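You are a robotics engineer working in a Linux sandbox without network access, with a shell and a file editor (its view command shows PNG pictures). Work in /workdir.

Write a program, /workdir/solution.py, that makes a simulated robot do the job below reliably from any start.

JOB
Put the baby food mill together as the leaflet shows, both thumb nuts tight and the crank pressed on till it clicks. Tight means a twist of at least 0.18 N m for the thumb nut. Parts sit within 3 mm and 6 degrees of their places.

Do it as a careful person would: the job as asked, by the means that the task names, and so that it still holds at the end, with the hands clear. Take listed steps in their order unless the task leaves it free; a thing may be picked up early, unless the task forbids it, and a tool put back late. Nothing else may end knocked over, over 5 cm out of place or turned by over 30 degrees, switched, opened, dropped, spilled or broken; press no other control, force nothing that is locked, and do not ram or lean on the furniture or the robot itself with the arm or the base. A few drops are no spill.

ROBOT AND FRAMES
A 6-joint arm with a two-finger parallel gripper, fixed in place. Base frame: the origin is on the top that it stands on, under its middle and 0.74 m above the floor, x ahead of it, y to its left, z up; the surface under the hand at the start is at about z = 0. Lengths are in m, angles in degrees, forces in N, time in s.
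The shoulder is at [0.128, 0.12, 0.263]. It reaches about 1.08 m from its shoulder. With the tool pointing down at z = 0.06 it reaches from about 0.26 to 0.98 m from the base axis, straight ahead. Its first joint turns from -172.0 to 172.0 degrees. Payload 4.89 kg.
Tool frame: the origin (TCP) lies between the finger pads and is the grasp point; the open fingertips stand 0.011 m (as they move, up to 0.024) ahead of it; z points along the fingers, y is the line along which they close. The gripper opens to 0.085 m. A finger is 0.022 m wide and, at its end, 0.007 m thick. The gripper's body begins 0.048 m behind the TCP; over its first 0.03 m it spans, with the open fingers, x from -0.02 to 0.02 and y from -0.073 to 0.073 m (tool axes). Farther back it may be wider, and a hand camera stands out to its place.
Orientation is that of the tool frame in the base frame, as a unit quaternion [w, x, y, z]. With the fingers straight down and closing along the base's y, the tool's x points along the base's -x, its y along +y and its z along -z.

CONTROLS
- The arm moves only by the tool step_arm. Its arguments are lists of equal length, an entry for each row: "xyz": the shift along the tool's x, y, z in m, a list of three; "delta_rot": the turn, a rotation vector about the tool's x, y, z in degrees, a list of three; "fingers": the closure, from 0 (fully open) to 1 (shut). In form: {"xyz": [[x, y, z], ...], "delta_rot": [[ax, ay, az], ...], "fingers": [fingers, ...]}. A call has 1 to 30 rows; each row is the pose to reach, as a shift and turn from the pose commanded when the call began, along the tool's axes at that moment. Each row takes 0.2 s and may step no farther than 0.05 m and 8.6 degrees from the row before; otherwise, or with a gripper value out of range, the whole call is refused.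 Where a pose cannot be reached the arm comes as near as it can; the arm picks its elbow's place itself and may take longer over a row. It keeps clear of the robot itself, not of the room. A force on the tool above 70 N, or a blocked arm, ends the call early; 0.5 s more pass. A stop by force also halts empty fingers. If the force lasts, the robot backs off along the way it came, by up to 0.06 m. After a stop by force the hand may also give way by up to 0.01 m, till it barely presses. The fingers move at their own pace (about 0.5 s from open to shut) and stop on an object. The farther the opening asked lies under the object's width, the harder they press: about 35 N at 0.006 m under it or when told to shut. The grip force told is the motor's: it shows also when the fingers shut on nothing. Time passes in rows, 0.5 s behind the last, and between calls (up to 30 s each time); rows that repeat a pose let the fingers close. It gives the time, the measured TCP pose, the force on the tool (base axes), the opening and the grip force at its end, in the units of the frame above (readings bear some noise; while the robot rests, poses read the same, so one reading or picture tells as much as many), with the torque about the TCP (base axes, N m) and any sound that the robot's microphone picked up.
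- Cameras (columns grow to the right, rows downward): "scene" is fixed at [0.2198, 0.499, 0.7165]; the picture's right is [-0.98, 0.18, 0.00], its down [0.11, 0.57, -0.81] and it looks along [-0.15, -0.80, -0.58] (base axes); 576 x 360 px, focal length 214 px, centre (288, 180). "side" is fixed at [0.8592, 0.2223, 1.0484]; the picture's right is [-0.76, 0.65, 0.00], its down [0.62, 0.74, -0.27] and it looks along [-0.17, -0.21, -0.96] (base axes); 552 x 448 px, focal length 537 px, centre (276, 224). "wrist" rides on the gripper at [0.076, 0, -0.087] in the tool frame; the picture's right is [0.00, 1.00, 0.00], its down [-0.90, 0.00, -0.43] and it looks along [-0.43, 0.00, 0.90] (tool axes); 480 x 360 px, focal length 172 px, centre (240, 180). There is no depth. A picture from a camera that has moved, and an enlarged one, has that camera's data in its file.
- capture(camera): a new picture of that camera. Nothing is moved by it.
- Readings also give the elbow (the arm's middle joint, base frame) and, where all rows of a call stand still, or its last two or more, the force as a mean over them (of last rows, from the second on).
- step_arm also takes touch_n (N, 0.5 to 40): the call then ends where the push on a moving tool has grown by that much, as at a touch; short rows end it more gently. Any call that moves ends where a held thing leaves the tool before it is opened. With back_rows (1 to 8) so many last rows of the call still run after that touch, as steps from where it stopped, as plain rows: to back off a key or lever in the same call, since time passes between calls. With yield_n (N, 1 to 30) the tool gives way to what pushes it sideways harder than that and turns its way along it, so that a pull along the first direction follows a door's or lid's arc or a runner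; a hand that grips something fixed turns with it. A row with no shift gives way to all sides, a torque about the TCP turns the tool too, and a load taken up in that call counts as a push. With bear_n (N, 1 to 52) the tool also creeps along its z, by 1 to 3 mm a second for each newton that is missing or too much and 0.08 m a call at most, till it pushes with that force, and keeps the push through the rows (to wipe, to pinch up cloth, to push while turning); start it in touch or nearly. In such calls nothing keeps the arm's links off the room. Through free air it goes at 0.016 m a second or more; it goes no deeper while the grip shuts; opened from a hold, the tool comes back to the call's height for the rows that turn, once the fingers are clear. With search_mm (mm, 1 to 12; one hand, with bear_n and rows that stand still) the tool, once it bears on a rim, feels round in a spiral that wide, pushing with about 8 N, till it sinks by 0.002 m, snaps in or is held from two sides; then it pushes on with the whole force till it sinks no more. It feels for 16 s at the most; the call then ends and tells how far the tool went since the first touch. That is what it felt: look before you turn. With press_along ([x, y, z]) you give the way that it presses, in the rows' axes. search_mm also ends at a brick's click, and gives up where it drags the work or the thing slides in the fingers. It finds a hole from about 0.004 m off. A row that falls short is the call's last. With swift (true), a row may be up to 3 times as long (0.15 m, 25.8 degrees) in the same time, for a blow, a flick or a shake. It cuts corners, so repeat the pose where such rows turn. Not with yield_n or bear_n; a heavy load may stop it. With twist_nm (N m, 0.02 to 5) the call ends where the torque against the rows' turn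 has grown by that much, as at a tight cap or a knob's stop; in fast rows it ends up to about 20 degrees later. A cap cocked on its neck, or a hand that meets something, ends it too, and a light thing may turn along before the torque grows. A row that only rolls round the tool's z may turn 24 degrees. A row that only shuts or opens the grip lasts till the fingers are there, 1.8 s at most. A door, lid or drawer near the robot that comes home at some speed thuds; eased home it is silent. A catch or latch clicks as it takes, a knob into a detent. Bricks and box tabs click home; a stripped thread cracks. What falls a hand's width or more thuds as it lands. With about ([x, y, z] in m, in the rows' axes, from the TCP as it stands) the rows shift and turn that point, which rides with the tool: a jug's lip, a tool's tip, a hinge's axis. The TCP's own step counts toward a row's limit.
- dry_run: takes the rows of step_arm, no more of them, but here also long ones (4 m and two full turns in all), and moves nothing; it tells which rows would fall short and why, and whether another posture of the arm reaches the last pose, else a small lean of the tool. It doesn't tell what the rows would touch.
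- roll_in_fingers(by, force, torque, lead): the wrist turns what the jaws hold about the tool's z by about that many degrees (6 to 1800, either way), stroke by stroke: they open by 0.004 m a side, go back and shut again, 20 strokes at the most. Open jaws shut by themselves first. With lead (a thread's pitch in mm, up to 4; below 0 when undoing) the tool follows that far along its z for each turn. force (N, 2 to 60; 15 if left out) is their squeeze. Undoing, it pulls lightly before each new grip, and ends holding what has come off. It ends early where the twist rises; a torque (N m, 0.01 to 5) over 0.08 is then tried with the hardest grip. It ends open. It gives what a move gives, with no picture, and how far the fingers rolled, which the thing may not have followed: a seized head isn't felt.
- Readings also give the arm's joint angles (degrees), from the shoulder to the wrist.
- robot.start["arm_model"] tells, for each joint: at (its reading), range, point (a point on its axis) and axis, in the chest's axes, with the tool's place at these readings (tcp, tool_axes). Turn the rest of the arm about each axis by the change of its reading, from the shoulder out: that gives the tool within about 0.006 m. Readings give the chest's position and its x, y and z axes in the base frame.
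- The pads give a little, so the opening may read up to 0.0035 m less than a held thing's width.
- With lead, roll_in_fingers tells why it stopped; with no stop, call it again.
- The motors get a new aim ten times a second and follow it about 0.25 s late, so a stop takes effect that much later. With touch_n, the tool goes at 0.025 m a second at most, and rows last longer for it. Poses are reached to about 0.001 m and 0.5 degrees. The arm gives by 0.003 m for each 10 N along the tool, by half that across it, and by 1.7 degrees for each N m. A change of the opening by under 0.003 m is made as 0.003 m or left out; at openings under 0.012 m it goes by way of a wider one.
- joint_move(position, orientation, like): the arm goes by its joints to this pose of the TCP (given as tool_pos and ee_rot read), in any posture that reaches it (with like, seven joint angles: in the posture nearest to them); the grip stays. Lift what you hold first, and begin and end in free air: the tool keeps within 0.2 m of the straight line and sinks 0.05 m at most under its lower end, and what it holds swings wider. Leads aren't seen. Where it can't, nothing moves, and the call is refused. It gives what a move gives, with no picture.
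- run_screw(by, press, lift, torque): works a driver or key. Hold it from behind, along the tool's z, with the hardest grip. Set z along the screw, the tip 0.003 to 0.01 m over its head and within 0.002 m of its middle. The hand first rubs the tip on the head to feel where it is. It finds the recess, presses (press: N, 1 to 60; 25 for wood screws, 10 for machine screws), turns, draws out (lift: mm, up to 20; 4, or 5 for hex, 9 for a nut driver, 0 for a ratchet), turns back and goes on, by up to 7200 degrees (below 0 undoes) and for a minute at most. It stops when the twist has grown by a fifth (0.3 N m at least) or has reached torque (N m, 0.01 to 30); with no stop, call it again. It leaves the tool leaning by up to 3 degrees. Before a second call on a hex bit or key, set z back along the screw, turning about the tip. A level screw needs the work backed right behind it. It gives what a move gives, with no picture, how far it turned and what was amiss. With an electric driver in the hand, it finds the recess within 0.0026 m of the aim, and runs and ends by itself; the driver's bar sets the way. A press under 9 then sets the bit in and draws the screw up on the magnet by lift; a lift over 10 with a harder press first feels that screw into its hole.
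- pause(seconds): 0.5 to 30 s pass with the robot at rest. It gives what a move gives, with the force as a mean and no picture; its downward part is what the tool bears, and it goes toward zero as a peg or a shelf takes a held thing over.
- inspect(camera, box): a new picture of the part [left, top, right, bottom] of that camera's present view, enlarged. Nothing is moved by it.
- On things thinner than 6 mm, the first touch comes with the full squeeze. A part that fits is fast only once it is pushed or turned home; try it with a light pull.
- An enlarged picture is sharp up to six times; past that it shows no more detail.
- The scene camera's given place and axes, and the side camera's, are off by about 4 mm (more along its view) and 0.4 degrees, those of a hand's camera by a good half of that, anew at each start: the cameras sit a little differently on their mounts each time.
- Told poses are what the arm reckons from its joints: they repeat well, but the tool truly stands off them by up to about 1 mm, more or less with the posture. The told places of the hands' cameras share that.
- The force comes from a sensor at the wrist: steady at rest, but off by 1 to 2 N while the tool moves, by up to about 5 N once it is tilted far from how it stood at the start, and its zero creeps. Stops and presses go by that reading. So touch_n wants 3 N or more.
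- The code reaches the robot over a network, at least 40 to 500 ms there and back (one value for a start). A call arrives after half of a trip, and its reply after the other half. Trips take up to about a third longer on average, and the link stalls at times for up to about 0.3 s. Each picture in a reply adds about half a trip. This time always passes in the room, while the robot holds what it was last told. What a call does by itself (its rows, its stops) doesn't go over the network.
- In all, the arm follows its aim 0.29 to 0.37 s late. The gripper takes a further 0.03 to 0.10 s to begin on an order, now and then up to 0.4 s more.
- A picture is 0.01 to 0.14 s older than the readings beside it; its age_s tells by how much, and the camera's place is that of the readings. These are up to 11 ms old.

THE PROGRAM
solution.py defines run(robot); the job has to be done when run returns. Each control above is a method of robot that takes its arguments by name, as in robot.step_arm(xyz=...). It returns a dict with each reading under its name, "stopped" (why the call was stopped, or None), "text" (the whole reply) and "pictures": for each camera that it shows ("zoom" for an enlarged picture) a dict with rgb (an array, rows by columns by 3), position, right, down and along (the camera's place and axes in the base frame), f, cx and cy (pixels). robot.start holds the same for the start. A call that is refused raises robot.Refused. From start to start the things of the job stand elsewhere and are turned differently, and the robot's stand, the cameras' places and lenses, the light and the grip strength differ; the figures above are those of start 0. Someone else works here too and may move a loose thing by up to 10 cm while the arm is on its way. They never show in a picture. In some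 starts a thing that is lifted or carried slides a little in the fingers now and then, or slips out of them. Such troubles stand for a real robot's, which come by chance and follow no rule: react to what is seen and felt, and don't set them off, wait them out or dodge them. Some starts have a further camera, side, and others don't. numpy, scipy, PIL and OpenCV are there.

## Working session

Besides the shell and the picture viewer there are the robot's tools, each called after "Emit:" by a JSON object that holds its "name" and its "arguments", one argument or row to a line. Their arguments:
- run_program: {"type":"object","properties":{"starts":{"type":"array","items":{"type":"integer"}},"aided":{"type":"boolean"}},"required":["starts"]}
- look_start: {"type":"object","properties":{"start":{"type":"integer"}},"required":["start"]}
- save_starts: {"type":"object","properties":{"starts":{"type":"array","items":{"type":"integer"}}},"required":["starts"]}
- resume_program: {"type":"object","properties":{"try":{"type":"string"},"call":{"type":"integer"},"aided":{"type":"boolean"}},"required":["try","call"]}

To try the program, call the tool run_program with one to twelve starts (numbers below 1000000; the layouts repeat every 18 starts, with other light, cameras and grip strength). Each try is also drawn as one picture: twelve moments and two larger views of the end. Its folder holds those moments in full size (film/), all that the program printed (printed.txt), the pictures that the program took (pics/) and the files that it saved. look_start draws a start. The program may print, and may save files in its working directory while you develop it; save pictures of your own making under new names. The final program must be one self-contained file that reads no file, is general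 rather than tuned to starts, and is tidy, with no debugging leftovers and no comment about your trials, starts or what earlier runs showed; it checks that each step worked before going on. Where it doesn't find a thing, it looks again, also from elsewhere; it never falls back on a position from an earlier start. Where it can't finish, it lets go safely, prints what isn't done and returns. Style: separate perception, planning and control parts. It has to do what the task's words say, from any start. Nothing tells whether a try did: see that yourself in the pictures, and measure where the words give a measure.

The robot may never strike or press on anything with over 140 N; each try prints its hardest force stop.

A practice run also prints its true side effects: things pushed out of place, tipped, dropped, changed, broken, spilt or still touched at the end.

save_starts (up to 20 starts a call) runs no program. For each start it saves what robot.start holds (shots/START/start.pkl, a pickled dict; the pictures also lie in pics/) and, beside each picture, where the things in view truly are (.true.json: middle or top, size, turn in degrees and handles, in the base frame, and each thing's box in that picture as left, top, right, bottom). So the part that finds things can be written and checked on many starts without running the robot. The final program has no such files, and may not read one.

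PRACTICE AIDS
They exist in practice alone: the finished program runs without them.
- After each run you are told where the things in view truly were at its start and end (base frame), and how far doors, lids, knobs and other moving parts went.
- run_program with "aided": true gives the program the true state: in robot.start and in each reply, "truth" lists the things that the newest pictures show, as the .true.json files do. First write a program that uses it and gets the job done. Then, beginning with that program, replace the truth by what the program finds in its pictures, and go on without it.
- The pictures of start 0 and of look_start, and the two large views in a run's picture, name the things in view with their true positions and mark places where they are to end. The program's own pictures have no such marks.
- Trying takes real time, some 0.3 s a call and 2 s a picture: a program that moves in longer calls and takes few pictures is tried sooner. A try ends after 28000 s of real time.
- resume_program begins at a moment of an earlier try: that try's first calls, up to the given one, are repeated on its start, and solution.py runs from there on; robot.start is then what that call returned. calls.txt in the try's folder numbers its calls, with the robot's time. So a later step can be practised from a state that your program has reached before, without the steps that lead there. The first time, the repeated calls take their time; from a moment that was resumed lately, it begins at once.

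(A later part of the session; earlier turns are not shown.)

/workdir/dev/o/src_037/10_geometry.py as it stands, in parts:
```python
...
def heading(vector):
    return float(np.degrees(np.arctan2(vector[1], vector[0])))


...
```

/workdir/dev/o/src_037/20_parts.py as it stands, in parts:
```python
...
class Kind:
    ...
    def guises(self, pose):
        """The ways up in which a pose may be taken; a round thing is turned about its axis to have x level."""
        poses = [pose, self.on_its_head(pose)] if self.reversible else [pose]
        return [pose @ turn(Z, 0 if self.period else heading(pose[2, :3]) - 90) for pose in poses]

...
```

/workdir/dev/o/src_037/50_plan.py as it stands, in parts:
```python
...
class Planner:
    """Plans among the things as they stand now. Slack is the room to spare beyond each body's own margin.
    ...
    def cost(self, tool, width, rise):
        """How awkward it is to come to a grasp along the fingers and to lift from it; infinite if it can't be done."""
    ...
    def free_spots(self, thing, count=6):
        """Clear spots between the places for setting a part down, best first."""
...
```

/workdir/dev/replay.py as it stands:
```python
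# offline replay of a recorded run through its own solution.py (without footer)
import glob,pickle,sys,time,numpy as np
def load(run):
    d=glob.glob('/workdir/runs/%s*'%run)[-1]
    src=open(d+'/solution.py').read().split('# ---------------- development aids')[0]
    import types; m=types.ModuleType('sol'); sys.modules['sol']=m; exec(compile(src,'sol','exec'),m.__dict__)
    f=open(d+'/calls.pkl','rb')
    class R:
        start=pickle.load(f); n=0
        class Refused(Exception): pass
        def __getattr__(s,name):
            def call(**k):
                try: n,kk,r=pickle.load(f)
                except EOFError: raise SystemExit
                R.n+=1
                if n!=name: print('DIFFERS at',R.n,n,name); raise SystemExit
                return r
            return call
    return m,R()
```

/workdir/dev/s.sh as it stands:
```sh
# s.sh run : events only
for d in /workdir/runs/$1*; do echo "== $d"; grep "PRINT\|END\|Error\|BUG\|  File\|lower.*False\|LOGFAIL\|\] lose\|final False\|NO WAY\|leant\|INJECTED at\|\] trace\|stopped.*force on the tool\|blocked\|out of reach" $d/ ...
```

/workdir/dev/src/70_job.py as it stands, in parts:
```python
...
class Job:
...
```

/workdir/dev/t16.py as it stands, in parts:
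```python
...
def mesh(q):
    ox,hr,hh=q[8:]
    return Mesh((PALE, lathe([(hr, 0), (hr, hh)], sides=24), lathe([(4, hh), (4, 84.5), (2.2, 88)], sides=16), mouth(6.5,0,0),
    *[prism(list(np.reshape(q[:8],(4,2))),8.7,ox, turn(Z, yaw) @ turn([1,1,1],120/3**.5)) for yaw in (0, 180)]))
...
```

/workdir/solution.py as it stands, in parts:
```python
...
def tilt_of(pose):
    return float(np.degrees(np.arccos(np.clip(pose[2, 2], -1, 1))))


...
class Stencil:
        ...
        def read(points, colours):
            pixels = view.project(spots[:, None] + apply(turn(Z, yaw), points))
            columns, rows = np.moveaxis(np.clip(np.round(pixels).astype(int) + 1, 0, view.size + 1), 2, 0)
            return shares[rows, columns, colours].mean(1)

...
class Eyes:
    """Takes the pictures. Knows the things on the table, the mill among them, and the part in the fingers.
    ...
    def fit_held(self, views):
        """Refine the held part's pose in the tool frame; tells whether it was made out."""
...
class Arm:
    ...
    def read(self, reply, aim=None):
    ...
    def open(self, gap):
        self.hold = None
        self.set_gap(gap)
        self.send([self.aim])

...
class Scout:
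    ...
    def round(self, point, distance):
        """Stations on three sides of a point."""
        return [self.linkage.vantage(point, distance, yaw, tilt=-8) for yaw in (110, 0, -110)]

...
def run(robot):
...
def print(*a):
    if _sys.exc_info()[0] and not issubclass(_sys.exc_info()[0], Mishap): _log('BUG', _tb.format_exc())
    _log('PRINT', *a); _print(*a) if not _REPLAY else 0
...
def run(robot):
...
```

```bash
cd /workdir/dev && cat > t42.py <<'E'
from replay import *
import types
m,R=load(sys.argv[1]); m.print=lambda *a:None; last=int(sys.argv[2])
src=open('/workdir/solution.py').read().split('# ---------------- development aids')[0]
n=types.ModuleType('new'); sys.modules['new']=n; exec(compile(src,'new','exec'),n.__dict__)
old=m.Eyes.fit_held; sup=[]
def spy(mod):
    rf=mod.refine
    def f(*a,**k):
        p,fit=rf(*a,**k); sup.append(fit.support); return p,fit
    mod.refine=f
spy(m); spy(n)
def fh(self,views):
    if R.n>last: raise SystemExit
    keep=self.held.pose
    r=old(self,views); got=self.held.pose; s=sup[-1]
    if s<0.65 or self.held.kind.name=='paddle':
        print(R.n,'old %.2f'%s,np.round(got[:3,3]*1e3,1),round(m.tilt_of(got),1))
    if s<0.65:
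        for vs in (views,views[1:2]):
            self.held.pose=keep; t=time.process_time()
            n.Eyes.fit_held(self,vs); p=self.held.pose
            print('   new %.2f'%sup[-1],np.round(p[:3,3]*1e3,1),round(m.tilt_of(p),1),round(time.process_time()-t,1))
    self.held.pose=got
    return r
m.Eyes.fit_held=fh
m.run(R)
E
python t42.py 037_start409 150
```

```text
117 old 0.53 [ 6.5 -1.8 84.6] 177.3
   new 0.87 [-0.6  0.1 99.2] 179.6 2.9
   new 0.87 [-0.6  0.1 99.1] 179.6 1.6
120 old 0.59 [ 5.2 -0.8 91.7] 178.6
   new 0.93 [ 2.5  0.7 99. ] 177.9 3.0
   new 0.93 [ 2.5  0.7 99. ] 177.9 1.7
134 old 0.84 [-0.6  0.1 86.6] 179.3
137 old 0.92 [-0.9  0.1 85.6] 179.3
145 old 0.91 [-0.9  0.1 85.5] 179.3
147 old 0.87 [-1.   0.2 85.6] 179.3
```

Emit:
{"name": "run_program", "arguments": {
  "starts": [406,409,412,413,414,415,416,417,418,419,420,421]
}}

```text
start 406: the program ran to its end; ended at 1052 s after 404 calls; force stops 0; side effects: none; picture: runs/038_start406/film.png
truly, at the start (base frame, m): food mill pot middle [0.691, 0.021, 0.071], turned -53.0 degrees; mill hopper middle [0.985, -0.18, 0.033], turned 137.0 degrees; sieve disc middle [0.865, -0.378, 0.009], turned 128.0 degrees; mill paddle middle [0.832, -0.29, 0.044], turned 43.0 degrees; pressure sleeve middle [0.757, -0.266, 0.015], turned -92.0 degrees; bridge bar middle [0.867, -0.214, 0.004], turned 135.0 degrees; thumb nut middle [0.73, -0.213, 0.008], turned -38.0 degrees; thumb nut middle [0.94, -0.335, 0.008], turned -36.0 degrees; mill crank middle [0.851, -0.079, 0.02], turned -131.0 degrees
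truly, at the end (base frame, m): 
first thumb nut tight: the part slipped out of the fingers
first thumb nut tight: there is no way to take the thumb nut
first thumb nut tight: there is no way to take the thumb nut
first thumb nut tight: there is no way to take the thumb nut
first thumb nut tight: there is no way to take the thumb nut
first thumb nut tight: there is no way to take the thumb nut
first thumb nut tight: there is no way to take the thumb nut
first thumb nut tight: there is no way to take the thumb nut
first thumb nut tight: there is no way to take the thumb nut
first thumb nut tight: there is no way to take the thumb nut
first thumb nut tight: there is no way to take the thumb nut
first thumb nut tight: there is no way to take the thumb nut
Not done: first thumb nut tight, second thumb nut tight, crank pressed on

start 409: the program ran to its end; ended at 882 s after 364 calls; force stops 0; side effects: none; picture: runs/038_start409/film.png
truly, at the start (base frame, m): food mill pot middle [0.635, -0.027, 0.071], turned 122.0 degrees; mill hopper middle [0.955, -0.183, 0.033], turned 140.0 degrees; sieve disc middle [0.858, -0.405, 0.009], turned -38.0 degrees; mill paddle middle [0.747, -0.347, 0.044], turned 46.0 degrees; pressure sleeve middle [0.727, -0.222, 0.015], turned 131.0 degrees; bridge bar middle [0.807, -0.219, 0.004], turned 125.0 degrees; thumb nut middle [0.672, -0.233, 0.008], turned -35.0 degrees; thumb nut middle [0.941, -0.354, 0.008], turned -47.0 degrees; mill crank middle [0.825, -0.111, 0.02], turned -146.0 degrees; food mill leaflet middle [0.424, -0.291, 0.133], turned 135.0 degrees
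truly, at the end (base frame, m): food mill pot middle [0.634, -0.026, 0.071], turned 123.0 degrees; mill hopper middle [0.635, -0.026, 0.091], turned 123.0 degrees; sieve disc middle [0.635, -0.026, 0.071], turned -25.0 degrees; mill paddle middle [0.636, -0.027, 0.108], turned 121.0 degrees; pressure sleeve middle [0.636, -0.027, 0.109], turned 137.0 degrees; bridge bar middle [0.635, -0.027, 0.128], turned 123.0 degrees; thumb nut middle [0.679, -0.095, 0.14], turned -72.0 degrees; thumb nut middle [0.59, 0.042, 0.14], turned -30.0 degrees; mill crank middle [0.622, -0.006, 0.158], turned 123.0 degrees
hopper on the studs: the hopper is not where it was
sieve disc in the hopper: the part slipped out of the fingers
The mill is put together.

start 412: the program ran to its end; ended at 913 s after 342 calls; force stops 0; side effects: none; picture: runs/038_start412/film.png
truly, at the start (base frame, m): food mill pot middle [0.638, 0.066, 0.071], turned 69.0 degrees; mill hopper middle [0.963, -0.133, 0.033], turned 127.0 degrees; sieve disc middle [0.858, -0.34, 0.009], turned -89.0 degrees; mill paddle middle [0.74, -0.263, 0.044], turned 41.0 degrees; pressure sleeve middle [0.751, -0.149, 0.015], turned -86.0 degrees; bridge bar middle [0.841, -0.177, 0.004], turned 135.0 degrees; thumb nut middle [0.705, -0.125, 0.008], turned -57.0 degrees; thumb nut middle [0.951, -0.284, 0.008], turned -53.0 degrees; mill crank middle [0.812, -0.049, 0.011], turned -99.0 degrees; food mill leaflet middle [0.434, -0.123, 0.133], turned 132.0 degrees
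truly, at the end (base frame, m): food mill pot middle [0.637, 0.066, 0.071], turned 69.0 degrees; mill hopper middle [0.638, 0.066, 0.091], turned -111.0 degrees; sieve disc middle [0.638, 0.066, 0.071], turned 6.0 degrees; mill paddle middle [0.638, 0.066, 0.108], turned 68.0 degrees; pressure sleeve middle [0.638, 0.066, 0.109], turned -104.0 degrees; bridge bar middle [0.638, 0.066, 0.128], turned -111.0 degrees; thumb nut middle [0.667, 0.142, 0.14], turned 19.0 degrees; thumb nut middle [0.607, -0.011, 0.14], turned -23.0 degrees; mill crank middle [0.647, 0.088, 0.158], turned 69.0 degrees; food mill leaflet middle [0.434, -0.123, 0.133], turned 132.0 degrees
The mill is put together.

start 413: the program ran to its end; ended at 844 s after 337 calls; force stops 0; side effects: none; picture: runs/038_start413/film.png
truly, at the start (base frame, m): food mill pot middle [0.577, -0.045, 0.071], turned -127.0 degrees; mill hopper middle [0.918, -0.245, 0.033], turned 136.0 degrees; sieve disc middle [0.819, -0.447, 0.009], turned -78.0 degrees; mill paddle middle [0.707, -0.379, 0.044], turned 22.0 degrees; pressure sleeve middle [0.723, -0.296, 0.015], turned -96.0 degrees; bridge bar middle [0.806, -0.283, 0.004], turned 135.0 degrees; thumb nut middle [0.682, -0.244, 0.008], turned -67.0 degrees; thumb nut middle [0.904, -0.378, 0.008], turned -43.0 degrees; mill crank middle [0.786, -0.142, 0.02], turned -117.0 degrees; food mill leaflet middle [0.352, -0.205, 0.133], turned 121.0 degrees
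truly, at the end (base frame, m): food mill pot middle [0.575, -0.044, 0.071], turned -127.0 degrees; mill hopper middle [0.576, -0.045, 0.091], turned -127.0 degrees; sieve disc middle [0.577, -0.045, 0.071], turned -57.0 degrees; mill paddle middle [0.577, -0.045, 0.108], turned 52.0 degrees; pressure sleeve middle [0.576, -0.045, 0.109], turned -74.0 degrees; bridge bar middle [0.576, -0.044, 0.128], turned -127.0 degrees; thumb nut middle [0.625, 0.021, 0.14], turned 9.0 degrees; thumb nut middle [0.526, -0.11, 0.14], turned -45.0 degrees; mill crank middle [0.562, -0.064, 0.158], turned -127.0 degrees; food mill leaflet middle [0.352, -0.205, 0.133], turned 121.0 degrees
sleeve on the shaft: the sleeve is not where it was
The mill is put together.

start 414: the program ran to its end; ended at 851 s after 383 calls; force stops 0; side effects: none; picture: runs/038_start414/film.png
truly, at the start (base frame, m): food mill pot middle [0.627, 0.085, 0.071], turned 140.0 degrees; mill hopper middle [0.923, -0.068, 0.033], turned 134.0 degrees; sieve disc middle [0.847, -0.315, 0.009], turned -174.0 degrees; mill paddle middle [0.706, -0.223, 0.044], turned 37.0 degrees; pressure sleeve middle [0.81, -0.209, 0.015], turned 146.0 degrees; bridge bar middle [0.806, -0.141, 0.004], turned 135.0 degrees; thumb nut middle [0.664, -0.108, 0.008], turned 122.0 degrees; thumb nut middle [0.903, -0.233, 0.008], turned -45.0 degrees; mill crank middle [0.793, 0.006, 0.02], turned -137.0 degrees; food mill leaflet middle [0.383, -0.076, 0.133], turned 146.0 degrees
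truly, at the end (base frame, m): food mill pot middle [0.625, 0.085, 0.071], turned 140.0 degrees; mill hopper middle [0.625, 0.085, 0.091], turned 140.0 degrees; sieve disc middle [0.626, 0.084, 0.071], turned -131.0 degrees; mill paddle middle [0.626, 0.084, 0.108], turned 139.0 degrees; pressure sleeve middle [0.626, 0.084, 0.109], turned 106.0 degrees; bridge bar middle [0.625, 0.084, 0.128], turned 140.0 degrees; thumb nut middle [0.688, 0.032, 0.14], turned 85.0 degrees; thumb nut middle [0.562, 0.137, 0.14], turned -75.0 degrees; mill crank middle [0.607, 0.1, 0.158], turned 140.0 degrees; food mill leaflet middle [0.383, -0.076, 0.133], turned 146.0 degrees
sleeve on the shaft: the sleeve is not where it was
The mill is put together.

start 415: the program ran to its end; ended at 851 s after 352 calls; force stops 0; side effects: none; picture: runs/038_start415/film.png
truly, at the start (base frame, m): food mill pot middle [0.573, 0.067, 0.071], turned -31.0 degrees; mill hopper middle [0.937, -0.088, 0.033], turned -58.0 degrees; sieve disc middle [0.83, -0.304, 0.009], turned -59.0 degrees; mill paddle middle [0.711, -0.236, 0.044], turned 61.0 degrees; pressure sleeve middle [0.652, -0.177, 0.015], turned 124.0 degrees; bridge bar middle [0.761, -0.12, 0.004], turned 131.0 degrees; thumb nut middle [0.701, -0.149, 0.008], turned 83.0 degrees; thumb nut middle [0.892, -0.227, 0.008], turned -20.0 degrees; mill crank middle [0.791, -0.016, 0.02], turned -135.0 degrees; food mill leaflet middle [0.363, -0.162, 0.133], turned 142.0 degrees
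truly, at the end (base frame, m): food mill pot middle [0.571, 0.066, 0.071], turned -31.0 degrees; mill hopper middle [0.571, 0.065, 0.091], turned -31.0 degrees; sieve disc middle [0.571, 0.065, 0.071], turned -54.0 degrees; mill paddle middle [0.571, 0.065, 0.108], turned 148.0 degrees; pressure sleeve middle [0.571, 0.065, 0.109], turned 144.0 degrees; bridge bar middle [0.571, 0.065, 0.128], turned 149.0 degrees; thumb nut middle [0.642, 0.024, 0.14], turned 55.0 degrees; thumb nut middle [0.501, 0.108, 0.14], turned -45.0 degrees; mill crank middle [0.55, 0.077, 0.158], turned 149.0 degrees
sieve disc in the hopper: the sieve disc is not where it was
The mill is put together.

start 416: the program ran to its end; ended at 967 s after 357 calls; force stops 0; side effects: none; picture: runs/038_start416/film.png
truly, at the start (base frame, m): food mill pot middle [0.582, 0.028, 0.071], turned 51.0 degrees; mill hopper middle [0.909, -0.158, 0.033], turned 143.0 degrees; sieve disc middle [0.852, -0.382, 0.009], turned 136.0 degrees; mill paddle middle [0.726, -0.308, 0.044], turned 33.0 degrees; pressure sleeve middle [0.687, -0.238, 0.015], turned -169.0 degrees; bridge bar middle [0.766, -0.197, 0.004], turned 136.0 degrees; thumb nut middle [0.665, -0.176, 0.008], turned 91.0 degrees; thumb nut middle [0.879, -0.305, 0.008], turned -44.0 degrees; mill crank middle [0.73, -0.038, 0.011], turned 23.0 degrees
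truly, at the end (base frame, m): food mill pot middle [0.58, 0.029, 0.071], turned 51.0 degrees; mill hopper middle [0.58, 0.028, 0.091], turned -129.0 degrees; sieve disc middle [0.58, 0.028, 0.071], turned -163.0 degrees; mill paddle middle [0.58, 0.028, 0.108], turned 50.0 degrees; pressure sleeve middle [0.581, 0.028, 0.109], turned -153.0 degrees; bridge bar middle [0.58, 0.029, 0.128], turned -129.0 degrees; thumb nut middle [0.632, 0.092, 0.14], turned 99.0 degrees; thumb nut middle [0.528, -0.035, 0.14], turned -61.0 degrees; mill crank middle [0.596, 0.047, 0.158], turned 51.0 degrees
The mill is put together.

start 417: the program ran to its end; ended at 800 s after 328 calls; force stops 0; side effects: none; picture: runs/038_start417/film.png
truly, at the start (base frame, m): food mill pot middle [0.524, -0.298, 0.071], turned 106.0 degrees; mill hopper middle [0.573, -0.662, 0.033], turned 86.0 degrees; sieve disc middle [0.334, -0.755, 0.009], turned -175.0 degrees; mill paddle middle [0.332, -0.646, 0.044], turned 1.0 degrees; pressure sleeve middle [0.391, -0.589, 0.015], turned 113.0 degrees; bridge bar middle [0.47, -0.62, 0.004], turned 90.0 degrees; thumb nut middle [0.391, -0.536, 0.008], turned -76.0 degrees; thumb nut middle [0.426, -0.695, 0.008], turned -89.0 degrees; mill crank middle [0.548, -0.525, 0.02], turned 176.0 degrees; food mill leaflet middle [0.215, -0.306, 0.133], turned 84.0 degrees
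truly, at the end (base frame, m): food mill pot middle [0.523, -0.298, 0.071], turned 106.0 degrees; mill hopper middle [0.523, -0.298, 0.091], turned 105.0 degrees; sieve disc middle [0.524, -0.298, 0.071], turned -115.0 degrees; mill paddle middle [0.524, -0.298, 0.108], turned 104.0 degrees; pressure sleeve middle [0.524, -0.298, 0.109], turned 145.0 degrees; bridge bar middle [0.523, -0.298, 0.128], turned 106.0 degrees; thumb nut middle [0.545, -0.377, 0.14], turned -91.0 degrees; thumb nut middle [0.501, -0.219, 0.14], turned -115.0 degrees; mill crank middle [0.517, -0.275, 0.158], turned 106.0 degrees
The mill is put together.

start 418: the program ran to its end; ended at 996 s after 370 calls; force stops 0; side effects: none; picture: runs/038_start418/film.png
truly, at the start (base frame, m): food mill pot middle [0.642, 0.077, 0.071], turned -145.0 degrees; mill hopper middle [0.916, -0.117, 0.033], turned 135.0 degrees; sieve disc middle [0.791, -0.328, 0.009], turned 175.0 degrees; mill paddle middle [0.741, -0.222, 0.044], turned 39.0 degrees; pressure sleeve middle [0.829, -0.238, 0.015], turned -163.0 degrees; bridge bar middle [0.806, -0.142, 0.004], turned 135.0 degrees; thumb nut middle [0.694, -0.15, 0.008], turned 141.0 degrees; thumb nut middle [0.905, -0.251, 0.008], turned 62.0 degrees; mill crank middle [0.82, -0.004, 0.011], turned -127.0 degrees; food mill leaflet middle [0.404, -0.096, 0.133], turned 133.0 degrees
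truly, at the end (base frame, m): food mill pot middle [0.64, 0.077, 0.071], turned -145.0 degrees; mill hopper middle [0.64, 0.077, 0.091], turned -145.0 degrees; sieve disc middle [0.64, 0.076, 0.071], turned -146.0 degrees; mill paddle middle [0.64, 0.076, 0.108], turned 32.0 degrees; pressure sleeve middle [0.64, 0.076, 0.109], turned -148.0 degrees; bridge bar middle [0.64, 0.077, 0.128], turned -145.0 degrees; thumb nut middle [0.708, 0.124, 0.14], turned -167.0 degrees; thumb nut middle [0.573, 0.031, 0.14], turned 131.0 degrees; mill crank middle [0.66, 0.09, 0.158], turned 35.0 degrees; food mill leaflet middle [0.404, -0.096, 0.133], turned 133.0 degrees
The mill is put together.

start 419: the program ran to its end; ended at 904 s after 366 calls; force stops 0; side effects: none; picture: runs/038_start419/film.png
truly, at the start (base frame, m): food mill pot middle [0.641, 0.059, 0.071], turned 26.0 degrees; mill hopper middle [0.967, -0.129, 0.033], turned 136.0 degrees; sieve disc middle [0.855, -0.348, 0.009], turned -152.0 degrees; mill paddle middle [0.761, -0.262, 0.044], turned 54.0 degrees; pressure sleeve middle [0.748, -0.183, 0.015], turned -165.0 degrees; bridge bar middle [0.836, -0.179, 0.004], turned 133.0 degrees; thumb nut middle [0.667, -0.185, 0.008], turned -175.0 degrees; thumb nut middle [0.947, -0.272, 0.008], turned -54.0 degrees; mill crank middle [0.825, -0.043, 0.02], turned -121.0 degrees; food mill leaflet middle [0.5, -0.241, 0.133], turned 134.0 degrees
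truly, at the end (base frame, m): food mill pot middle [0.639, 0.059, 0.071], turned 25.0 degrees; mill hopper middle [0.639, 0.058, 0.091], turned -155.0 degrees; sieve disc middle [0.64, 0.058, 0.071], turned -122.0 degrees; mill paddle middle [0.64, 0.058, 0.108], turned 24.0 degrees; pressure sleeve middle [0.64, 0.058, 0.109], turned -144.0 degrees; bridge bar middle [0.64, 0.059, 0.128], turned -155.0 degrees; thumb nut middle [0.713, 0.094, 0.14], turned -159.0 degrees; thumb nut middle [0.565, 0.024, 0.14], turned -17.0 degrees; mill crank middle [0.618, 0.048, 0.158], turned -155.0 degrees
paddle on the disc's peg: the part slipped out of the fingers
The mill is put together.

start 420: the program ran to its end; ended at 915 s after 329 calls; force stops 0; side effects: none; picture: runs/038_start420/film.png
truly, at the start (base frame, m): food mill pot middle [0.631, -0.041, 0.071], turned -14.0 degrees; mill hopper middle [0.945, -0.197, 0.033], turned 141.0 degrees; sieve disc middle [0.85, -0.425, 0.009], turned -166.0 degrees; mill paddle middle [0.79, -0.299, 0.044], turned 49.0 degrees; pressure sleeve middle [0.737, -0.209, 0.015], turned -167.0 degrees; bridge bar middle [0.841, -0.248, 0.004], turned 135.0 degrees; thumb nut middle [0.719, -0.261, 0.008], turned -48.0 degrees; thumb nut middle [0.944, -0.36, 0.008], turned -32.0 degrees; mill crank middle [0.826, -0.102, 0.02], turned -121.0 degrees; food mill leaflet middle [0.398, -0.159, 0.133], turned 130.0 degrees
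truly, at the end (base frame, m): food mill pot middle [0.63, -0.041, 0.071], turned -14.0 degrees; mill hopper middle [0.631, -0.042, 0.091], turned 166.0 degrees; sieve disc middle [0.631, -0.043, 0.071], turned -165.0 degrees; mill paddle middle [0.631, -0.043, 0.108], turned -15.0 degrees; pressure sleeve middle [0.631, -0.043, 0.109], turned 177.0 degrees; bridge bar middle [0.631, -0.042, 0.128], turned 166.0 degrees; thumb nut middle [0.71, -0.061, 0.14], turned -44.0 degrees; thumb nut middle [0.55, -0.022, 0.14], turned -49.0 degrees; mill crank middle [0.607, -0.037, 0.158], turned 167.0 degrees; food mill leaflet middle [0.398, -0.159, 0.133], turned 130.0 degrees
the hopper caught on its way down
The mill is put together.

start 421: the program ran to its end; ended at 1107 s after 423 calls; force stops 0; side effects: none; picture: runs/038_start421/film.png
truly, at the start (base frame, m): food mill pot middle [0.588, 0.105, 0.071], turned 86.0 degrees; mill hopper middle [0.913, -0.095, 0.033], turned 135.0 degrees; sieve disc middle [0.801, -0.318, 0.009], turned -39.0 degrees; mill paddle middle [0.714, -0.22, 0.044], turned 46.0 degrees; pressure sleeve middle [0.623, -0.107, 0.015], turned 116.0 degrees; bridge bar middle [0.81, -0.149, 0.004], turned 135.0 degrees; thumb nut middle [0.691, -0.074, 0.008], turned 47.0 degrees; thumb nut middle [0.892, -0.264, 0.008], turned -46.0 degrees; mill crank middle [0.784, -0.008, 0.02], turned -136.0 degrees; food mill leaflet middle [0.369, -0.149, 0.133], turned 136.0 degrees
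truly, at the end (base frame, m): food mill pot middle [0.587, 0.106, 0.071], turned 86.0 degrees; mill hopper middle [0.587, 0.106, 0.091], turned 86.0 degrees; sieve disc middle [0.587, 0.106, 0.071], turned -25.0 degrees; mill paddle middle [0.587, 0.106, 0.108], turned -95.0 degrees; pressure sleeve middle [0.587, 0.106, 0.109], turned 143.0 degrees; bridge bar middle [0.587, 0.106, 0.128], turned -94.0 degrees; thumb nut middle [0.592, 0.187, 0.14], turned 113.0 degrees; thumb nut middle [0.581, 0.024, 0.14], turned -133.0 degrees; mill crank middle [0.586, 0.082, 0.158], turned -92.0 degrees
sieve disc in the hopper: the sieve disc is not where it was
paddle on the disc's peg: the part slipped out of the fingers
The mill is put together.
```

```bash
cd /workdir/dev && W=190 N=40 sh s.sh 038_start406; grep -n "slipped" /workdir/runs/038_start406/log.txt | head -3
```

```text
== /workdir/runs/038_start406
[219 325s] PRINT first thumb nut tight: the part slipped out of the fingers
[219 325s] lose thumb nut
[226 344s] trace thumb nut NOT FOUND mid [740. -66. 175.]
[233 368s] lose thumb nut
[239 383s] trace thumb nut FOUND mid [ 877. -234.    8.]
[243 395s] transfer thumb nut NO WAY
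[243 395s] transfer thumb nut NO WAY
[243 395s] lose thumb nut
[243 395s] PRINT first thumb nut tight: there is no way to take the thumb nut
[249 431s] lose thumb nut
[255 445s] trace thumb nut FOUND mid [ 877. -234.    8.]
[259 458s] transfer thumb nut NO WAY
[259 458s] transfer thumb nut NO WAY
[259 458s] lose thumb nut
[259 458s] PRINT first thumb nut tight: there is no way to take the thumb nut
[265 493s] lose thumb nut
[271 507s] trace thumb nut FOUND mid [ 877. -234.    8.]
[275 520s] transfer thumb nut NO WAY
[275 520s] transfer thumb nut NO WAY
[275 520s] lose thumb nut
[275 520s] PRINT first thumb nut tight: there is no way to take the thumb nut
[281 556s] lose thumb nut
[287 570s] trace thumb nut FOUND mid [ 877. -234.    8.]
[291 583s] transfer thumb nut NO WAY
[291 583s] transfer thumb nut NO WAY
[291 583s] lose thumb nut
[291 583s] PRINT first thumb nut tight: there is no way to take the thumb nut
[297 616s] lose thumb nut
[303 630s] trace thumb nut FOUND mid [ 877. -234.    8.]
[307 643s] transfer thumb nut NO WAY
[307 643s] transfer thumb nut NO WAY
[307 643s] lose thumb nut
[307 643s] PRINT first thumb nut tight: there is no way to take the thumb nut
[313 679s] lose thumb nut
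[319 693s] trace thumb nut FOUND mid [ 877. -234.    8.]
[323 706s] transfer thumb nut NO WAY
[323 706s] transfer thumb nut NO WAY
[323 706s] lose thumb nut
[323 706s] PRINT first thumb nut tight: there is no way to take the thumb nut
[329 741s] lose thumb nut
228:[219 325s] PRINT first thumb nut tight: the part slipped out of the fingers
```

View /workdir/runs/038_start406/film.png

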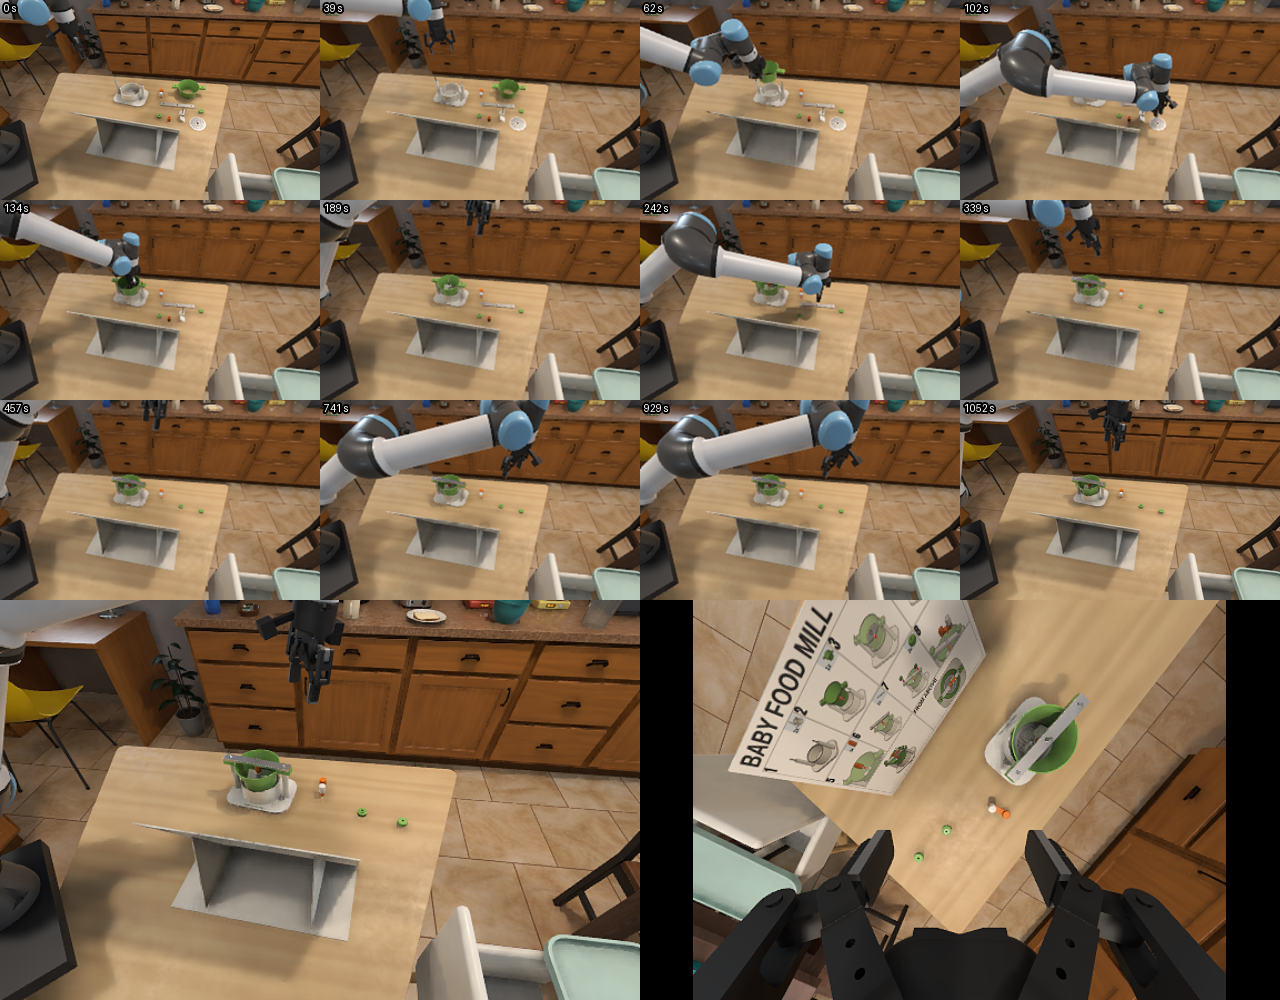

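```bash
cd /workdir/dev && awk -F'[][ ]' '$2>=200 && $2<=244' /workdir/runs/038_start406/log.txt | grep -v "fit#" | cut -c1-210; awk -F'[][ ]' '$2>=240 && $2<=244' /workdir/runs/038_start406/log.txt | grep "fit#" | cut -c1-210 | head; sed -n '1,/^class Thing/p' src/20_parts.py
```

```text
[200 293s] fit_held True (-0.0 -0.1 29.4 | yaw -179.9 tilt 179.1) (0.2s cpu)
[201 296s] feel left 0.3 F [ 0.7  0.4 -0.8]  (0.0s cpu)
[202 296s] fit_held True (0.1 -0.1 29.5 | yaw -179.9 tilt 179.0) (0.2s cpu)
[203 300s] feel left 2.2 F [-1.1  0.7  4.8]  (0.0s cpu)
[204 300s] fit_held True (0.1 -0.1 29.5 | yaw -180.0 tilt 178.7) (0.2s cpu)
[204 300s] lower bridge bar True (-0.3 0.1 123.5 | yaw 0.1 tilt 0.9) (0.8s cpu)
[208 304s] inspect bridge bar (-0.5 -0.1 123.5 | yaw 0.5 tilt 0.5) misfit 0.24 (0.5s cpu)
[208 304s] STEP 5 first thumb nut tight
[208 304s] path top 0.50 n 23 slack 0.040 (0.0s cpu)
[211 309s] identify thumb nut like 0.93 shown 1.00 ok (0.1s cpu)
[211 309s] transfer thumb nut t0>t0 pick (734.1 -214.5 28.9 | yaw 156.5 tilt 170.0) roll -5 str 0.782 -> (741.4 -48.4 165.4 | yaw 126.4 tilt 169.9) roll 36 final True (1.1s cpu)
[211 309s] path top 0.50 n 26 slack 0.040 (0.0s cpu)
[213 314s] identify thumb nut like 0.84 shown 1.00 ok (0.1s cpu)
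[215 319s] feel left -0.5 F [0.  0.6 0. ]  (0.0s cpu)
[216 319s] identify thumb nut like 0.72 shown 1.00 ok (0.1s cpu)
[217 320s] grip 28.0 -> 27.1 F [ 0.1  0.8 -0.1] (0.0s cpu)
[218 323s] path top 0.20 n 19 slack 0.025 (0.1s cpu)
[219 325s]   >> step_arm {} [0.7427, -0.0679, 0.1964] gap 0.0 F [0.4, 0.4, 0.0] M [-0.05, 0.04, 0.01] heard: thud / stopped in row 10: the held thing left the tool; the commanded pose is now the measured one
[219 325s] PRINT first thumb nut tight: the part slipped out of the fingers
[219 325s] lose thumb nut (0.0s cpu)
[220 328s] path top 0.35 n 32 slack 0.040 (0.0s cpu)
[222 334s] path top 0.35 n 24 slack 0.040 (0.0s cpu)
[224 339s] path top 0.35 n 25 slack 0.040 (0.0s cpu)
[226 344s] guesses thumb nut rum_226.pkl [741.  10. 128.] t152 0.07 [735.   1. 135.] t119 0.07 [743.  10. 128.] t137 0.07 (5.8s cpu)
[226 344s] trace thumb nut NOT FOUND mid [740. -66. 175.] (740.0 -65.6 167.1 | yaw -95.5 tilt 0.1) TRUE [] (14.6s cpu)
[226 344s] path top 0.35 n 44 slack 0.040 (0.1s cpu)
[230 368s] identify thumb nut like 0.90 shown 1.00 ok (0.1s cpu)
[231 368s] identify thumb nut like 0.59 shown 1.00 REJECTED (0.1s cpu)
[232 368s] identify thumb nut like 0.59 shown 1.00 REJECTED (0.1s cpu)
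[233 368s] identify thumb nut like 0.42 shown 1.00 REJECTED (0.1s cpu)
[233 368s] lose thumb nut (0.0s cpu)
[233 368s] path top 0.31 n 16 slack 0.040 (0.0s cpu)
[235 372s] path top 0.21 n 24 slack 0.040 (0.0s cpu)
[237 377s] path top 0.21 n 25 slack 0.040 (0.0s cpu)
[239 383s] guesses thumb nut rum_239.pkl [ 877. -234.    8.] t177 1.16 [ 878. -233.    8.] t166 1.14 [ 876. -235.    9.] t156 1.14 (4.4s cpu)
[239 383s] trace thumb nut FOUND mid [ 877. -234.    8.] (877.1 -233.8 16.0 | yaw -18.5 tilt 180.0) TRUE [] (7.2s cpu)
[239 383s] path top 0.50 n 25 slack 0.040 (0.0s cpu)
[242 395s] identify thumb nut like 0.93 shown 1.00 ok (0.1s cpu)
[243 395s] identify thumb nut like 0.91 shown 1.00 ok (0.1s cpu)
[243 395s] transfer thumb nut NO WAY (16.0s cpu)
[243 395s] transfer thumb nut NO WAY (15.3s cpu)
[243 395s] lose thumb nut (0.0s cpu)
[243 395s] PRINT first thumb nut tight: there is no way to take the thumb nut
[243 395s] path top 0.50 n 25 slack 0.040 (0.0s cpu)
[242 395s]   fit#301 nut (940.3 -334.1 0.1 | yaw -0.6 tilt 0.0) d [-0.01 0.38 0.01 -0.00 -0.00 -0.22] sup 0.96 n 78
[243 395s]   fit#302 nut (876.7 -233.8 16.0 | yaw -18.6 tilt 180.0) d [-0.42 0.03 -0.01 0.00 0.00 -0.11] sup 0.94 n 96

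# =====================================================================================
# Models: the hand, the parts of the mill, and the leaflet's steps
# =====================================================================================

PALE, GREEN, ORANGE, DARK = range(4)
DOWN = turn(Y, 180)
FULL_GAP = 0.085
SPARE_GAP = 0.014
STUD_X = 82
ANY_YAW = tuple(range(0, 360, 15))
HALF_YAWS = ANY_YAW[:12]


def camera_mount():
    """The wrist camera's design pose in the tool frame."""
    cos, sin = np.cos(np.radians(25.5)), np.sin(np.radians(25.5))
    return np.array([[0, -cos, -sin, 0.0757], [1, 0, 0, 0], [0, -sin, cos, -0.0864], [0, 0, 0, 1]])


MOUNT = camera_mount()
OPEN_PADS = Mesh((DARK, *[block((-10.92, 10.92), (side * near, side * far), (-25.93, 7.92))
                          for side in (-1, 1) for near, far in ((42.62, 44.14), (44.14, 49.23))]))


def fingertip(gap):
    """How far the fingertips stand ahead of the TCP at this opening."""
    return np.sqrt(0.0575 ** 2 - (gap / 2 - 0.0057) ** 2) - 0.033


def finger_spans(gap):
    """The x, y and z spans in mm, in the tool frame, of boxes round the pads and the links that carry them."""
    inner, tip = gap / 2 / MM, fingertip(gap) / MM
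    one = [((-11, 11), (inner, inner + 7.5), (tip - 38, tip)),
           ((-14, 14), (inner + 2, inner + 15), (tip - 45, tip - 28)),
           ((-20, 20), (inner, inner + 32), (tip - 70, tip - 42))]
    return one + [(xs, (-ys[1], -ys[0]), zs) for xs, ys, zs in one]


BODY_SPANS = [((-20, 20), (-73, 73), (-78, -48)), ((-42, 42), (-73, 73), (-160, -70)),
              ((40, 105), (-32, 32), (-130, -68))]


def hand_mesh(gap):
    """What the wrist camera sees of the hand."""
    palm = [((-36, 36), (-40, 40), (-100, -66)), ((-20, 20), (-80, 80), (-100, -55))]
    return Mesh((DARK, *[block(*spans) for spans in finger_spans(gap) + palm]))


@dataclass(eq=False)
class Grasp:
    """The tool's pose in a part's frame, the width between the pads, and how much it is to be avoided.

    Only a true grasp holds the part well enough to put it on its pins.
    """

    tool: np.ndarray
    width: float
    cost: float
    true: bool = False


def grasps_from_above(tip, width, yaws, pitches=(0, 10, -10, 20, -20), lean=0):
    """Grasps across y with the fingertips down at a point (mm), turned by each yaw about the part's axis."""
    width *= MM
    return [Grasp(turn(Z, yaw) @ shift(*np.array(tip) * MM) @ turn(X, lean) @ DOWN @ turn(Z, flip)
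                  @ shift(z=-0.011 * abs(np.sin(np.radians(pitch)))) @ turn(Y, pitch) @ shift(z=-fingertip(width)),
                  width, abs(pitch) / 10, True)
            for yaw in yaws for flip in (0, 180) for pitch in pitches]


def grasps_aslant(middle, width, reach, yaws, slants=(30, 45, 60, 75, 90)):
    """Grasps across y, slanted from an upright line through a point (mm); they serve to stand a lying part up.

    The corners of the pads pass that line by the reach (mm).
    """
    width *= MM
    result = []
    for yaw, slant, flip in itertools.product(yaws, slants, (0, 180)):
        corner = 0.011 * np.cos(np.radians(slant))
        tip = shift(*np.array(middle) * MM) @ turn(Z, yaw) @ shift(abs(corner) - reach * MM, 0, -corner)
        result.append(Grasp(tip @ turn(Y, slant) @ DOWN @ turn(Z, flip) @ shift(z=-fingertip(width)),
                            width, 3 + abs(slant - 45) / 15))
    return result


def grasps_endways(height, reach, yaws=ANY_YAW):
    """Grasps by the two ends of a round part of this height (mm); the fingertips pass its axis by the reach (mm)."""
    width = height * MM
    return [Grasp(shift(z=width / 2) @ turn(Z, yaw) @ turn(X, 90) @ turn(Z, flip)
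                  @ shift(z=reach * MM - fingertip(width)), width, 6) for yaw in yaws for flip in (0, 180)]


def makeshift(grasps, pose):
    """The same grasps moved by a pose; they only serve to take a part from an awkward place."""
    return [Grasp(pose @ grasp.tool, grasp.width, grasp.cost + 3) for grasp in grasps]


def overturned(height):
    """The pose that stands a part of this height (mm) on its head."""
    return shift(z=height * MM) @ turn(X, 180)


@dataclass(eq=False)
class Kind:
    """A kind of thing: its shape, the turn after which it looks the same (0 if round), and how to take it.

    Tumbles are the turns that lay it down in other ways, and leans those from which it rights itself. Marks are
    points at which it is printed in green. A reversible thing is the same either way up; a finned one is round but
    for two lugs or blades.
    """

    name: str
    mesh: Mesh
    period: float
    grasps: tuple = ()
    tumbles: tuple = ()
    leans: tuple = ()
    marks: tuple = ()
    reversible: bool = False
    finned: bool = False

    @cached_property
    def size(self):
        return float(np.ptp(self.mesh.vertices, axis=0).max())

    @cached_property
    def middle(self):
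        return (self.mesh.vertices.min(0) + self.mesh.vertices.max(0)) / 2

    @cached_property
    def cloud(self):
        """Points that stand for its surface when clearances are reckoned."""
        spacing = float(np.clip(self.size / 30, 0.004, 0.012))
        corners = np.unique(np.round(self.mesh.vertices / spacing * 2), axis=0, return_index=True)[1]
        return np.concatenate([self.mesh.scatter(spacing)[0], self.mesh.vertices[corners]])

    @cached_property
    def skin(self):
        """Points that cover its surface closely, with their colours."""
        points, triangles = self.mesh.scatter(0.002)
        return points, self.mesh.colours[triangles]

    def alike(self, a, b):
        """Whether two poses are much the same for a thing of this shape."""
        off = inverse(a) @ b
        tilt = min(tilt_of(off), 180 - tilt_of(off)) if self.reversible else tilt_of(off)
        yaw = wrap(heading(off[:3, 0]), self.period) if self.period else 0
        return norm(apply(off, self.middle) - self.middle) < 0.004 + self.size / 25 and max(tilt, abs(yaw)) < 15

    def on_its_head(self, pose):
        return pose @ overturned(2 * self.middle[2] / MM)

    def guises(self, pose):
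        """The ways up in which a pose may be taken; a round thing is turned about its axis to have x level."""
        poses = [pose, self.on_its_head(pose)] if self.reversible else [pose]
        return [pose @ turn(Z, 0 if self.period else heading(pose[2, :3]) - 90) for pose in poses]

    def plainest(self, pose):
        """The plainest pose that looks the same: right way up, not in the table, and at rest if it nearly is."""
        pose = min(self.guises(pose), key=tilt_of)
        for rest in self.rests:
            level = shift(*apply(pose, self.middle)[:2]) @ turn(Z, heading((pose @ inverse(rest))[:3, 0])) @ rest
            if norm(apply(level, self.cloud) - apply(pose, self.cloud)).max() < 0.0045:
                return level
        return shift(z=max(0.0, -apply(pose, self.mesh.vertices)[:, 2].min())) @ pose

    def grounded(self, pose):
        """The pose with the same turn in which it touches the table with its middle over the origin."""
        return shift(*-apply(pose, self.middle)[:2], -apply(pose, self.mesh.vertices)[:, 2].min()) @ pose

    @cached_property
    def rests(self):
        """The poses in which it can stand or lie on the table, upright first."""
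        return [self.grounded(pose) for pose in (np.eye(4), *self.tumbles)]

    def rests_in(self, pose):
        return any(norm(pose[2, :3] - rest[2, :3]) < 0.02 for rest in self.rests)


@dataclass(eq=False)
class Thing:
```

```bash
cd /workdir/dev && sed -n '/^def largest_first/,/^class Step/p' src/20_parts.py; cat > t43.py <<'E'
from replay import *
m,R=load(sys.argv[1]); m.print=lambda *a:None
old=m.Planner.transfer
def tr(self,thing,seats,rise,failures):
    if R.n>=int(sys.argv[2]):
        job=JOB[0]; e=job.eyes
        pickle.dump((R.start,[(t.kind.name,t.pose) for t in e.things],[(t.kind.mesh.vertices.shape) for t in e.things],e.places,e.unseen,thing.kind.name,thing.pose,seats,rise,{k.name:v for k,v in job.seated.items()}),open('plan_case.pkl','wb'))
        g=thing.kind.grasps
        print('guises',len(thing.kind.guises(thing.pose)))
        for gu in thing.kind.guises(thing.pose):
            c=np.array([self.cost(gu@x.tool,x.width,m.LIFT) for x in g]); print('pick ok',np.isfinite(c).sum(),'of',len(g),'true',sum(np.isfinite(a) and x.true for a,x in zip(c,g)))
            for a,x in zip(c,g):
                if np.isfinite(a): print('  ',round(a,1),x.cost,round(x.width*1e3),round(m.tilt_of(x.tool)),round(m.tilt_of(gu@x.tool)),round(m.heading((gu@x.tool)[:3,2])))
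        print('places',np.round(np.array(self.places)[:,:2]*1e3).tolist())
        print('spots',np.round(np.array(self.free_spots(thing))[:,:2]*1e3).tolist())
        raise SystemExit
    return old(self,thing,seats,rise,failures)
m.Planner.transfer=tr
JOB=[]; ji=m.Job.__init__
def i(s,r): ji(s,r); JOB.append(s)
m.Job.__init__=i
m.run(R)
E
timeout 570 python t43.py 038_start406 243 | head -70
```

```text
def largest_first(things):
    return sorted(things, key=lambda thing: -thing.kind.size)


PAGE = shift(0, -0.0965, 0.004) @ turn(X, 59.7)
LEAFLET = Kind("leaflet", Mesh((PALE, block((-210.5, 210.5), (-2.8, 300), (-3, 0), PAGE))), 360,
               marks=tuple(apply(PAGE, [x * MM, y * MM, 0]) for x, y in ((-54, 232), (-134, 123), (-176, 128))))

POT = Kind("pot", Mesh((
    PALE, prism(rounded(100, 75, 38.5), 0, 11.2),
    lathe([(58.8, 11.2), (58.8, 65.5), (55, 65.5), (55, 11.2)], sides=48, closed=True),
    *[lathe([(9.3, 11.2), (9.3, 112)], x, 24) for x in (-STUD_X, STUD_X)],
    *[lathe([(3, 112), (3, 140.5), (2, 142)], x, 16) for x in (-STUD_X, STUD_X)])), 180)

WALL_GRASPS = grasps_from_above((0, 58, 46), 2.7, range(-45, 46, 15), (0, 10, -10), lean=-20)
WALL_GRASPS += makeshift(grasps_from_above((0, 58.5, 51), 5, range(-52, 53, 13), (28, -28, 42, -42), -20), np.eye(4))
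EAR_GRASPS = grasps_aslant((90, 0, 62), 26, 16, [0], (15, 30, 45, 60, 75, 90))
EAR_GRASPS += grasps_aslant((90, 0, 48), 26, 16, [0], (105, 120, 135, 150, 162))
EAR_GRASPS += makeshift(grasps_endways(12, 10, range(180, 361, 30)), shift(0.088, 0, 0.053))
HOPPER = Kind("hopper", Mesh(
    (GREEN, lathe([(38, 0), (48, 0), (48, 14), (66.4, 65), (63.6, 65), (45, 14), (45, 3), (38, 3)], 0, 48, True),
     *[block((side * 65, side * 102), (-13, 13), (53, 65)) for side in (-1, 1)],
     *[mouth(3.5, x, 65) for x in (-STUD_X, STUD_X)])), 180,
    [replace(grasp, tool=turn(Z, yaw) @ grasp.tool) for yaw in (0, 180) for grasp in WALL_GRASPS + EAR_GRASPS],
    leans=[turn(Y, angle) for angle in (60, -60, 73, -73)], finned=True)

DISC = Kind("sieve disc", Mesh((
    PALE, lathe([(44, 0), (44, 2)], sides=48), lathe([(6, 2), (6, 16.4), (4.5, 18)], sides=24))), 0,
    grasps_from_above((0, 0, 4), 12, HALF_YAWS))

BLADE = [(12, 0), (17, 0), (-8.5, 23.8), (-12.3, 21)]
PADDLE = Kind("paddle", Mesh((
    PALE, lathe([(11.1, 0), (11.1, 30.2)], sides=24), lathe([(4, 30.2), (4, 84.5), (2.2, 88)], sides=16),
    mouth(6.5, 0, 0), *[prism(BLADE, 8.7, 37, turn(Z, yaw) @ turn(X, 90)) for yaw in (90, 270)])), 180,
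    grasps_from_above((0, 0, 56), 8, HALF_YAWS)
    + grasps_aslant((0, 0, 47), 8, 7, ANY_YAW) + grasps_aslant((0, 0, 76), 8, 6, ANY_YAW[::2])
    + grasps_aslant((0, 0, 52), 8, 6, ANY_YAW, (105, 120)), finned=True)

SLEEVE_GRASPS = grasps_from_above((0, 0, 12), 19, HALF_YAWS)
SLEEVE = Kind("sleeve", Mesh((
    ORANGE, lathe([(9.5, 0), (9.5, 29)]), mouth(4.3, 0, 0), mouth(4.3, 0, 29))), 0,
    SLEEVE_GRASPS + makeshift(SLEEVE_GRASPS, shift(z=0.01)) + grasps_aslant((0, 0, 20), 19, 6.5, ANY_YAW)
    + grasps_endways(29, 1), (turn(X, 90),), reversible=True)

BAR_GRASPS = grasps_from_above((0, 0, 1.8), 24, [0], (0, 8, -8, 16, -16))
BAR = Kind("bridge bar", Mesh((
    PALE, block((-100, 100), (-12, 12), (0, 8)),
    *[mouth(radius, x, z) for radius, x in ((3.5, -STUD_X), (4.5, 0), (3.5, STUD_X)) for z in (0, 8)])), 180,
    BAR_GRASPS + [grasp for x in (-0.06, -0.03, 0.03, 0.06) for grasp in makeshift(BAR_GRASPS, shift(x))],
    reversible=True)

NUT_GRASPS = grasps_from_above((0, 0, 3.5), 28, HALF_YAWS) + grasps_aslant((0, 0, 18), 28, 11.8, ANY_YAW)
NUT = Kind("thumb nut", Mesh((
    GREEN, lathe([(8, 0), (8, 5)], sides=24), lathe([(14.3, 5), (14.2, 14.2), (13.87, 15.2), (13.12, 16)]),
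    mouth(3.25, 0, 0), mouth(3.25, 0, 16))), 0,
    NUT_GRASPS + makeshift(NUT_GRASPS, overturned(16)) + grasps_endways(16, 5), (turn(X, 90), turn(X, 180)))

CRANK = Kind("crank", Mesh(
    (ORANGE, lathe([(11, 0), (11, 18), (9, 20)]), block((8, 49), (-8, 8), (1, 7.5)), lathe([(8, 1), (8, 7.5)], 49, 24)),
    (PALE, lathe([(5.8, 7.5), (10.5, 16), (10.5, 37.5), (8.5, 40)], 49))), 360,
    grasps_from_above((0, 0, 4), 22, [0]) + grasps_aslant((49, 0, 27), 21, 8, (90, -90))
    + makeshift(grasps_aslant((0, 0, 27), 21, 8, ANY_YAW[::2], (0, 30, 60, 90)), shift(0.049))
    + grasps_endways(20, 5, range(-30, 211, 15)),
    (turn(X, 90), turn(X, -90)))


@dataclass(eq=False)
class Step:
guises 1
pick ok 103 of 768 true 0
   0.0 3.0 28 0 180 -82
   2.7 4.0 28 10 170 161
   0.0 4.0 28 10 170 -19
   0.0 5.0 28 20 160 -19
   0.0 3.0 28 0 180 -80
   2.7 4.0 28 10 170 176
   0.0 4.0 28 10 170 -4
   1.5 5.0 28 20 160 -4
   2.1 3.0 28 0 180 -80
   2.1 4.0 28 10 170 -4
   4.7 4.0 28 10 170 176
   3.5 5.0 28 20 160 -4
   0.1 3.0 28 0 180 -79
   2.3 4.0 28 10 170 -169
   0.1 4.0 28 10 170 11
   1.7 3.0 28 0 180 -79
   1.7 4.0 28 10 170 11
   4.0 4.0 28 10 170 -169
   0.2 3.0 28 0 180 -80
   1.7 4.0 28 10 170 -154
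   0.2 4.0 28 10 170 26
   1.4 3.0 28 0 180 -80
   1.3 4.0 28 10 170 26
   2.9 4.0 28 10 170 -154
   0.4 3.0 28 0 180 -85
   0.9 4.0 28 10 170 -139
   0.4 4.0 28 10 170 41
   1.1 3.0 28 0 180 -85
   1.0 4.0 28 10 170 41
   1.7 4.0 28 10 170 -139
   0.5 3.0 28 0 180 -95
   0.5 4.0 28 10 170 -124
   0.6 4.0 28 10 170 56
   1.6 5.0 28 20 160 -124
   2.9 5.0 28 20 160 56
   0.8 3.0 28 0 180 -95
   0.8 4.0 28 10 170 56
   0.9 4.0 28 10 170 -124
   3.0 5.0 28 20 160 56
   2.1 5.0 28 20 160 -124
   0.8 3.0 28 0 180 -109
   0.7 4.0 28 10 170 -109
   0.8 4.0 28 10 170 71
   0.7 5.0 28 20 160 -109
   0.9 5.0 28 20 160 71
   0.6 3.0 28 0 180 -109
   0.5 4.0 28 10 170 71
   0.6 4.0 28 10 170 -109
   0.5 5.0 28 20 160 71
   0.7 5.0 28 20 160 -109
   1.0 3.0 28 0 180 -123
   1.0 4.0 28 10 170 -94
   1.1 4.0 28 10 170 86
   0.9 5.0 28 20 160 -94
   1.7 5.0 28 20 160 86
   0.4 3.0 28 0 180 -123
   0.4 4.0 28 10 170 86
   0.4 4.0 28 10 170 -94
   0.8 5.0 28 20 160 86
   0.4 5.0 28 20 160 -94
   1.3 3.0 28 0 180 -132
   1.3 4.0 28 10 170 -79
   1.6 4.0 28 10 170 101
   1.2 5.0 28 20 160 -79
   4.3 5.0 28 20 160 101
   0.2 3.0 28 0 180 -132
   0.4 4.0 28 10 170 101
   0.3 4.0 28 10 170 -79
```

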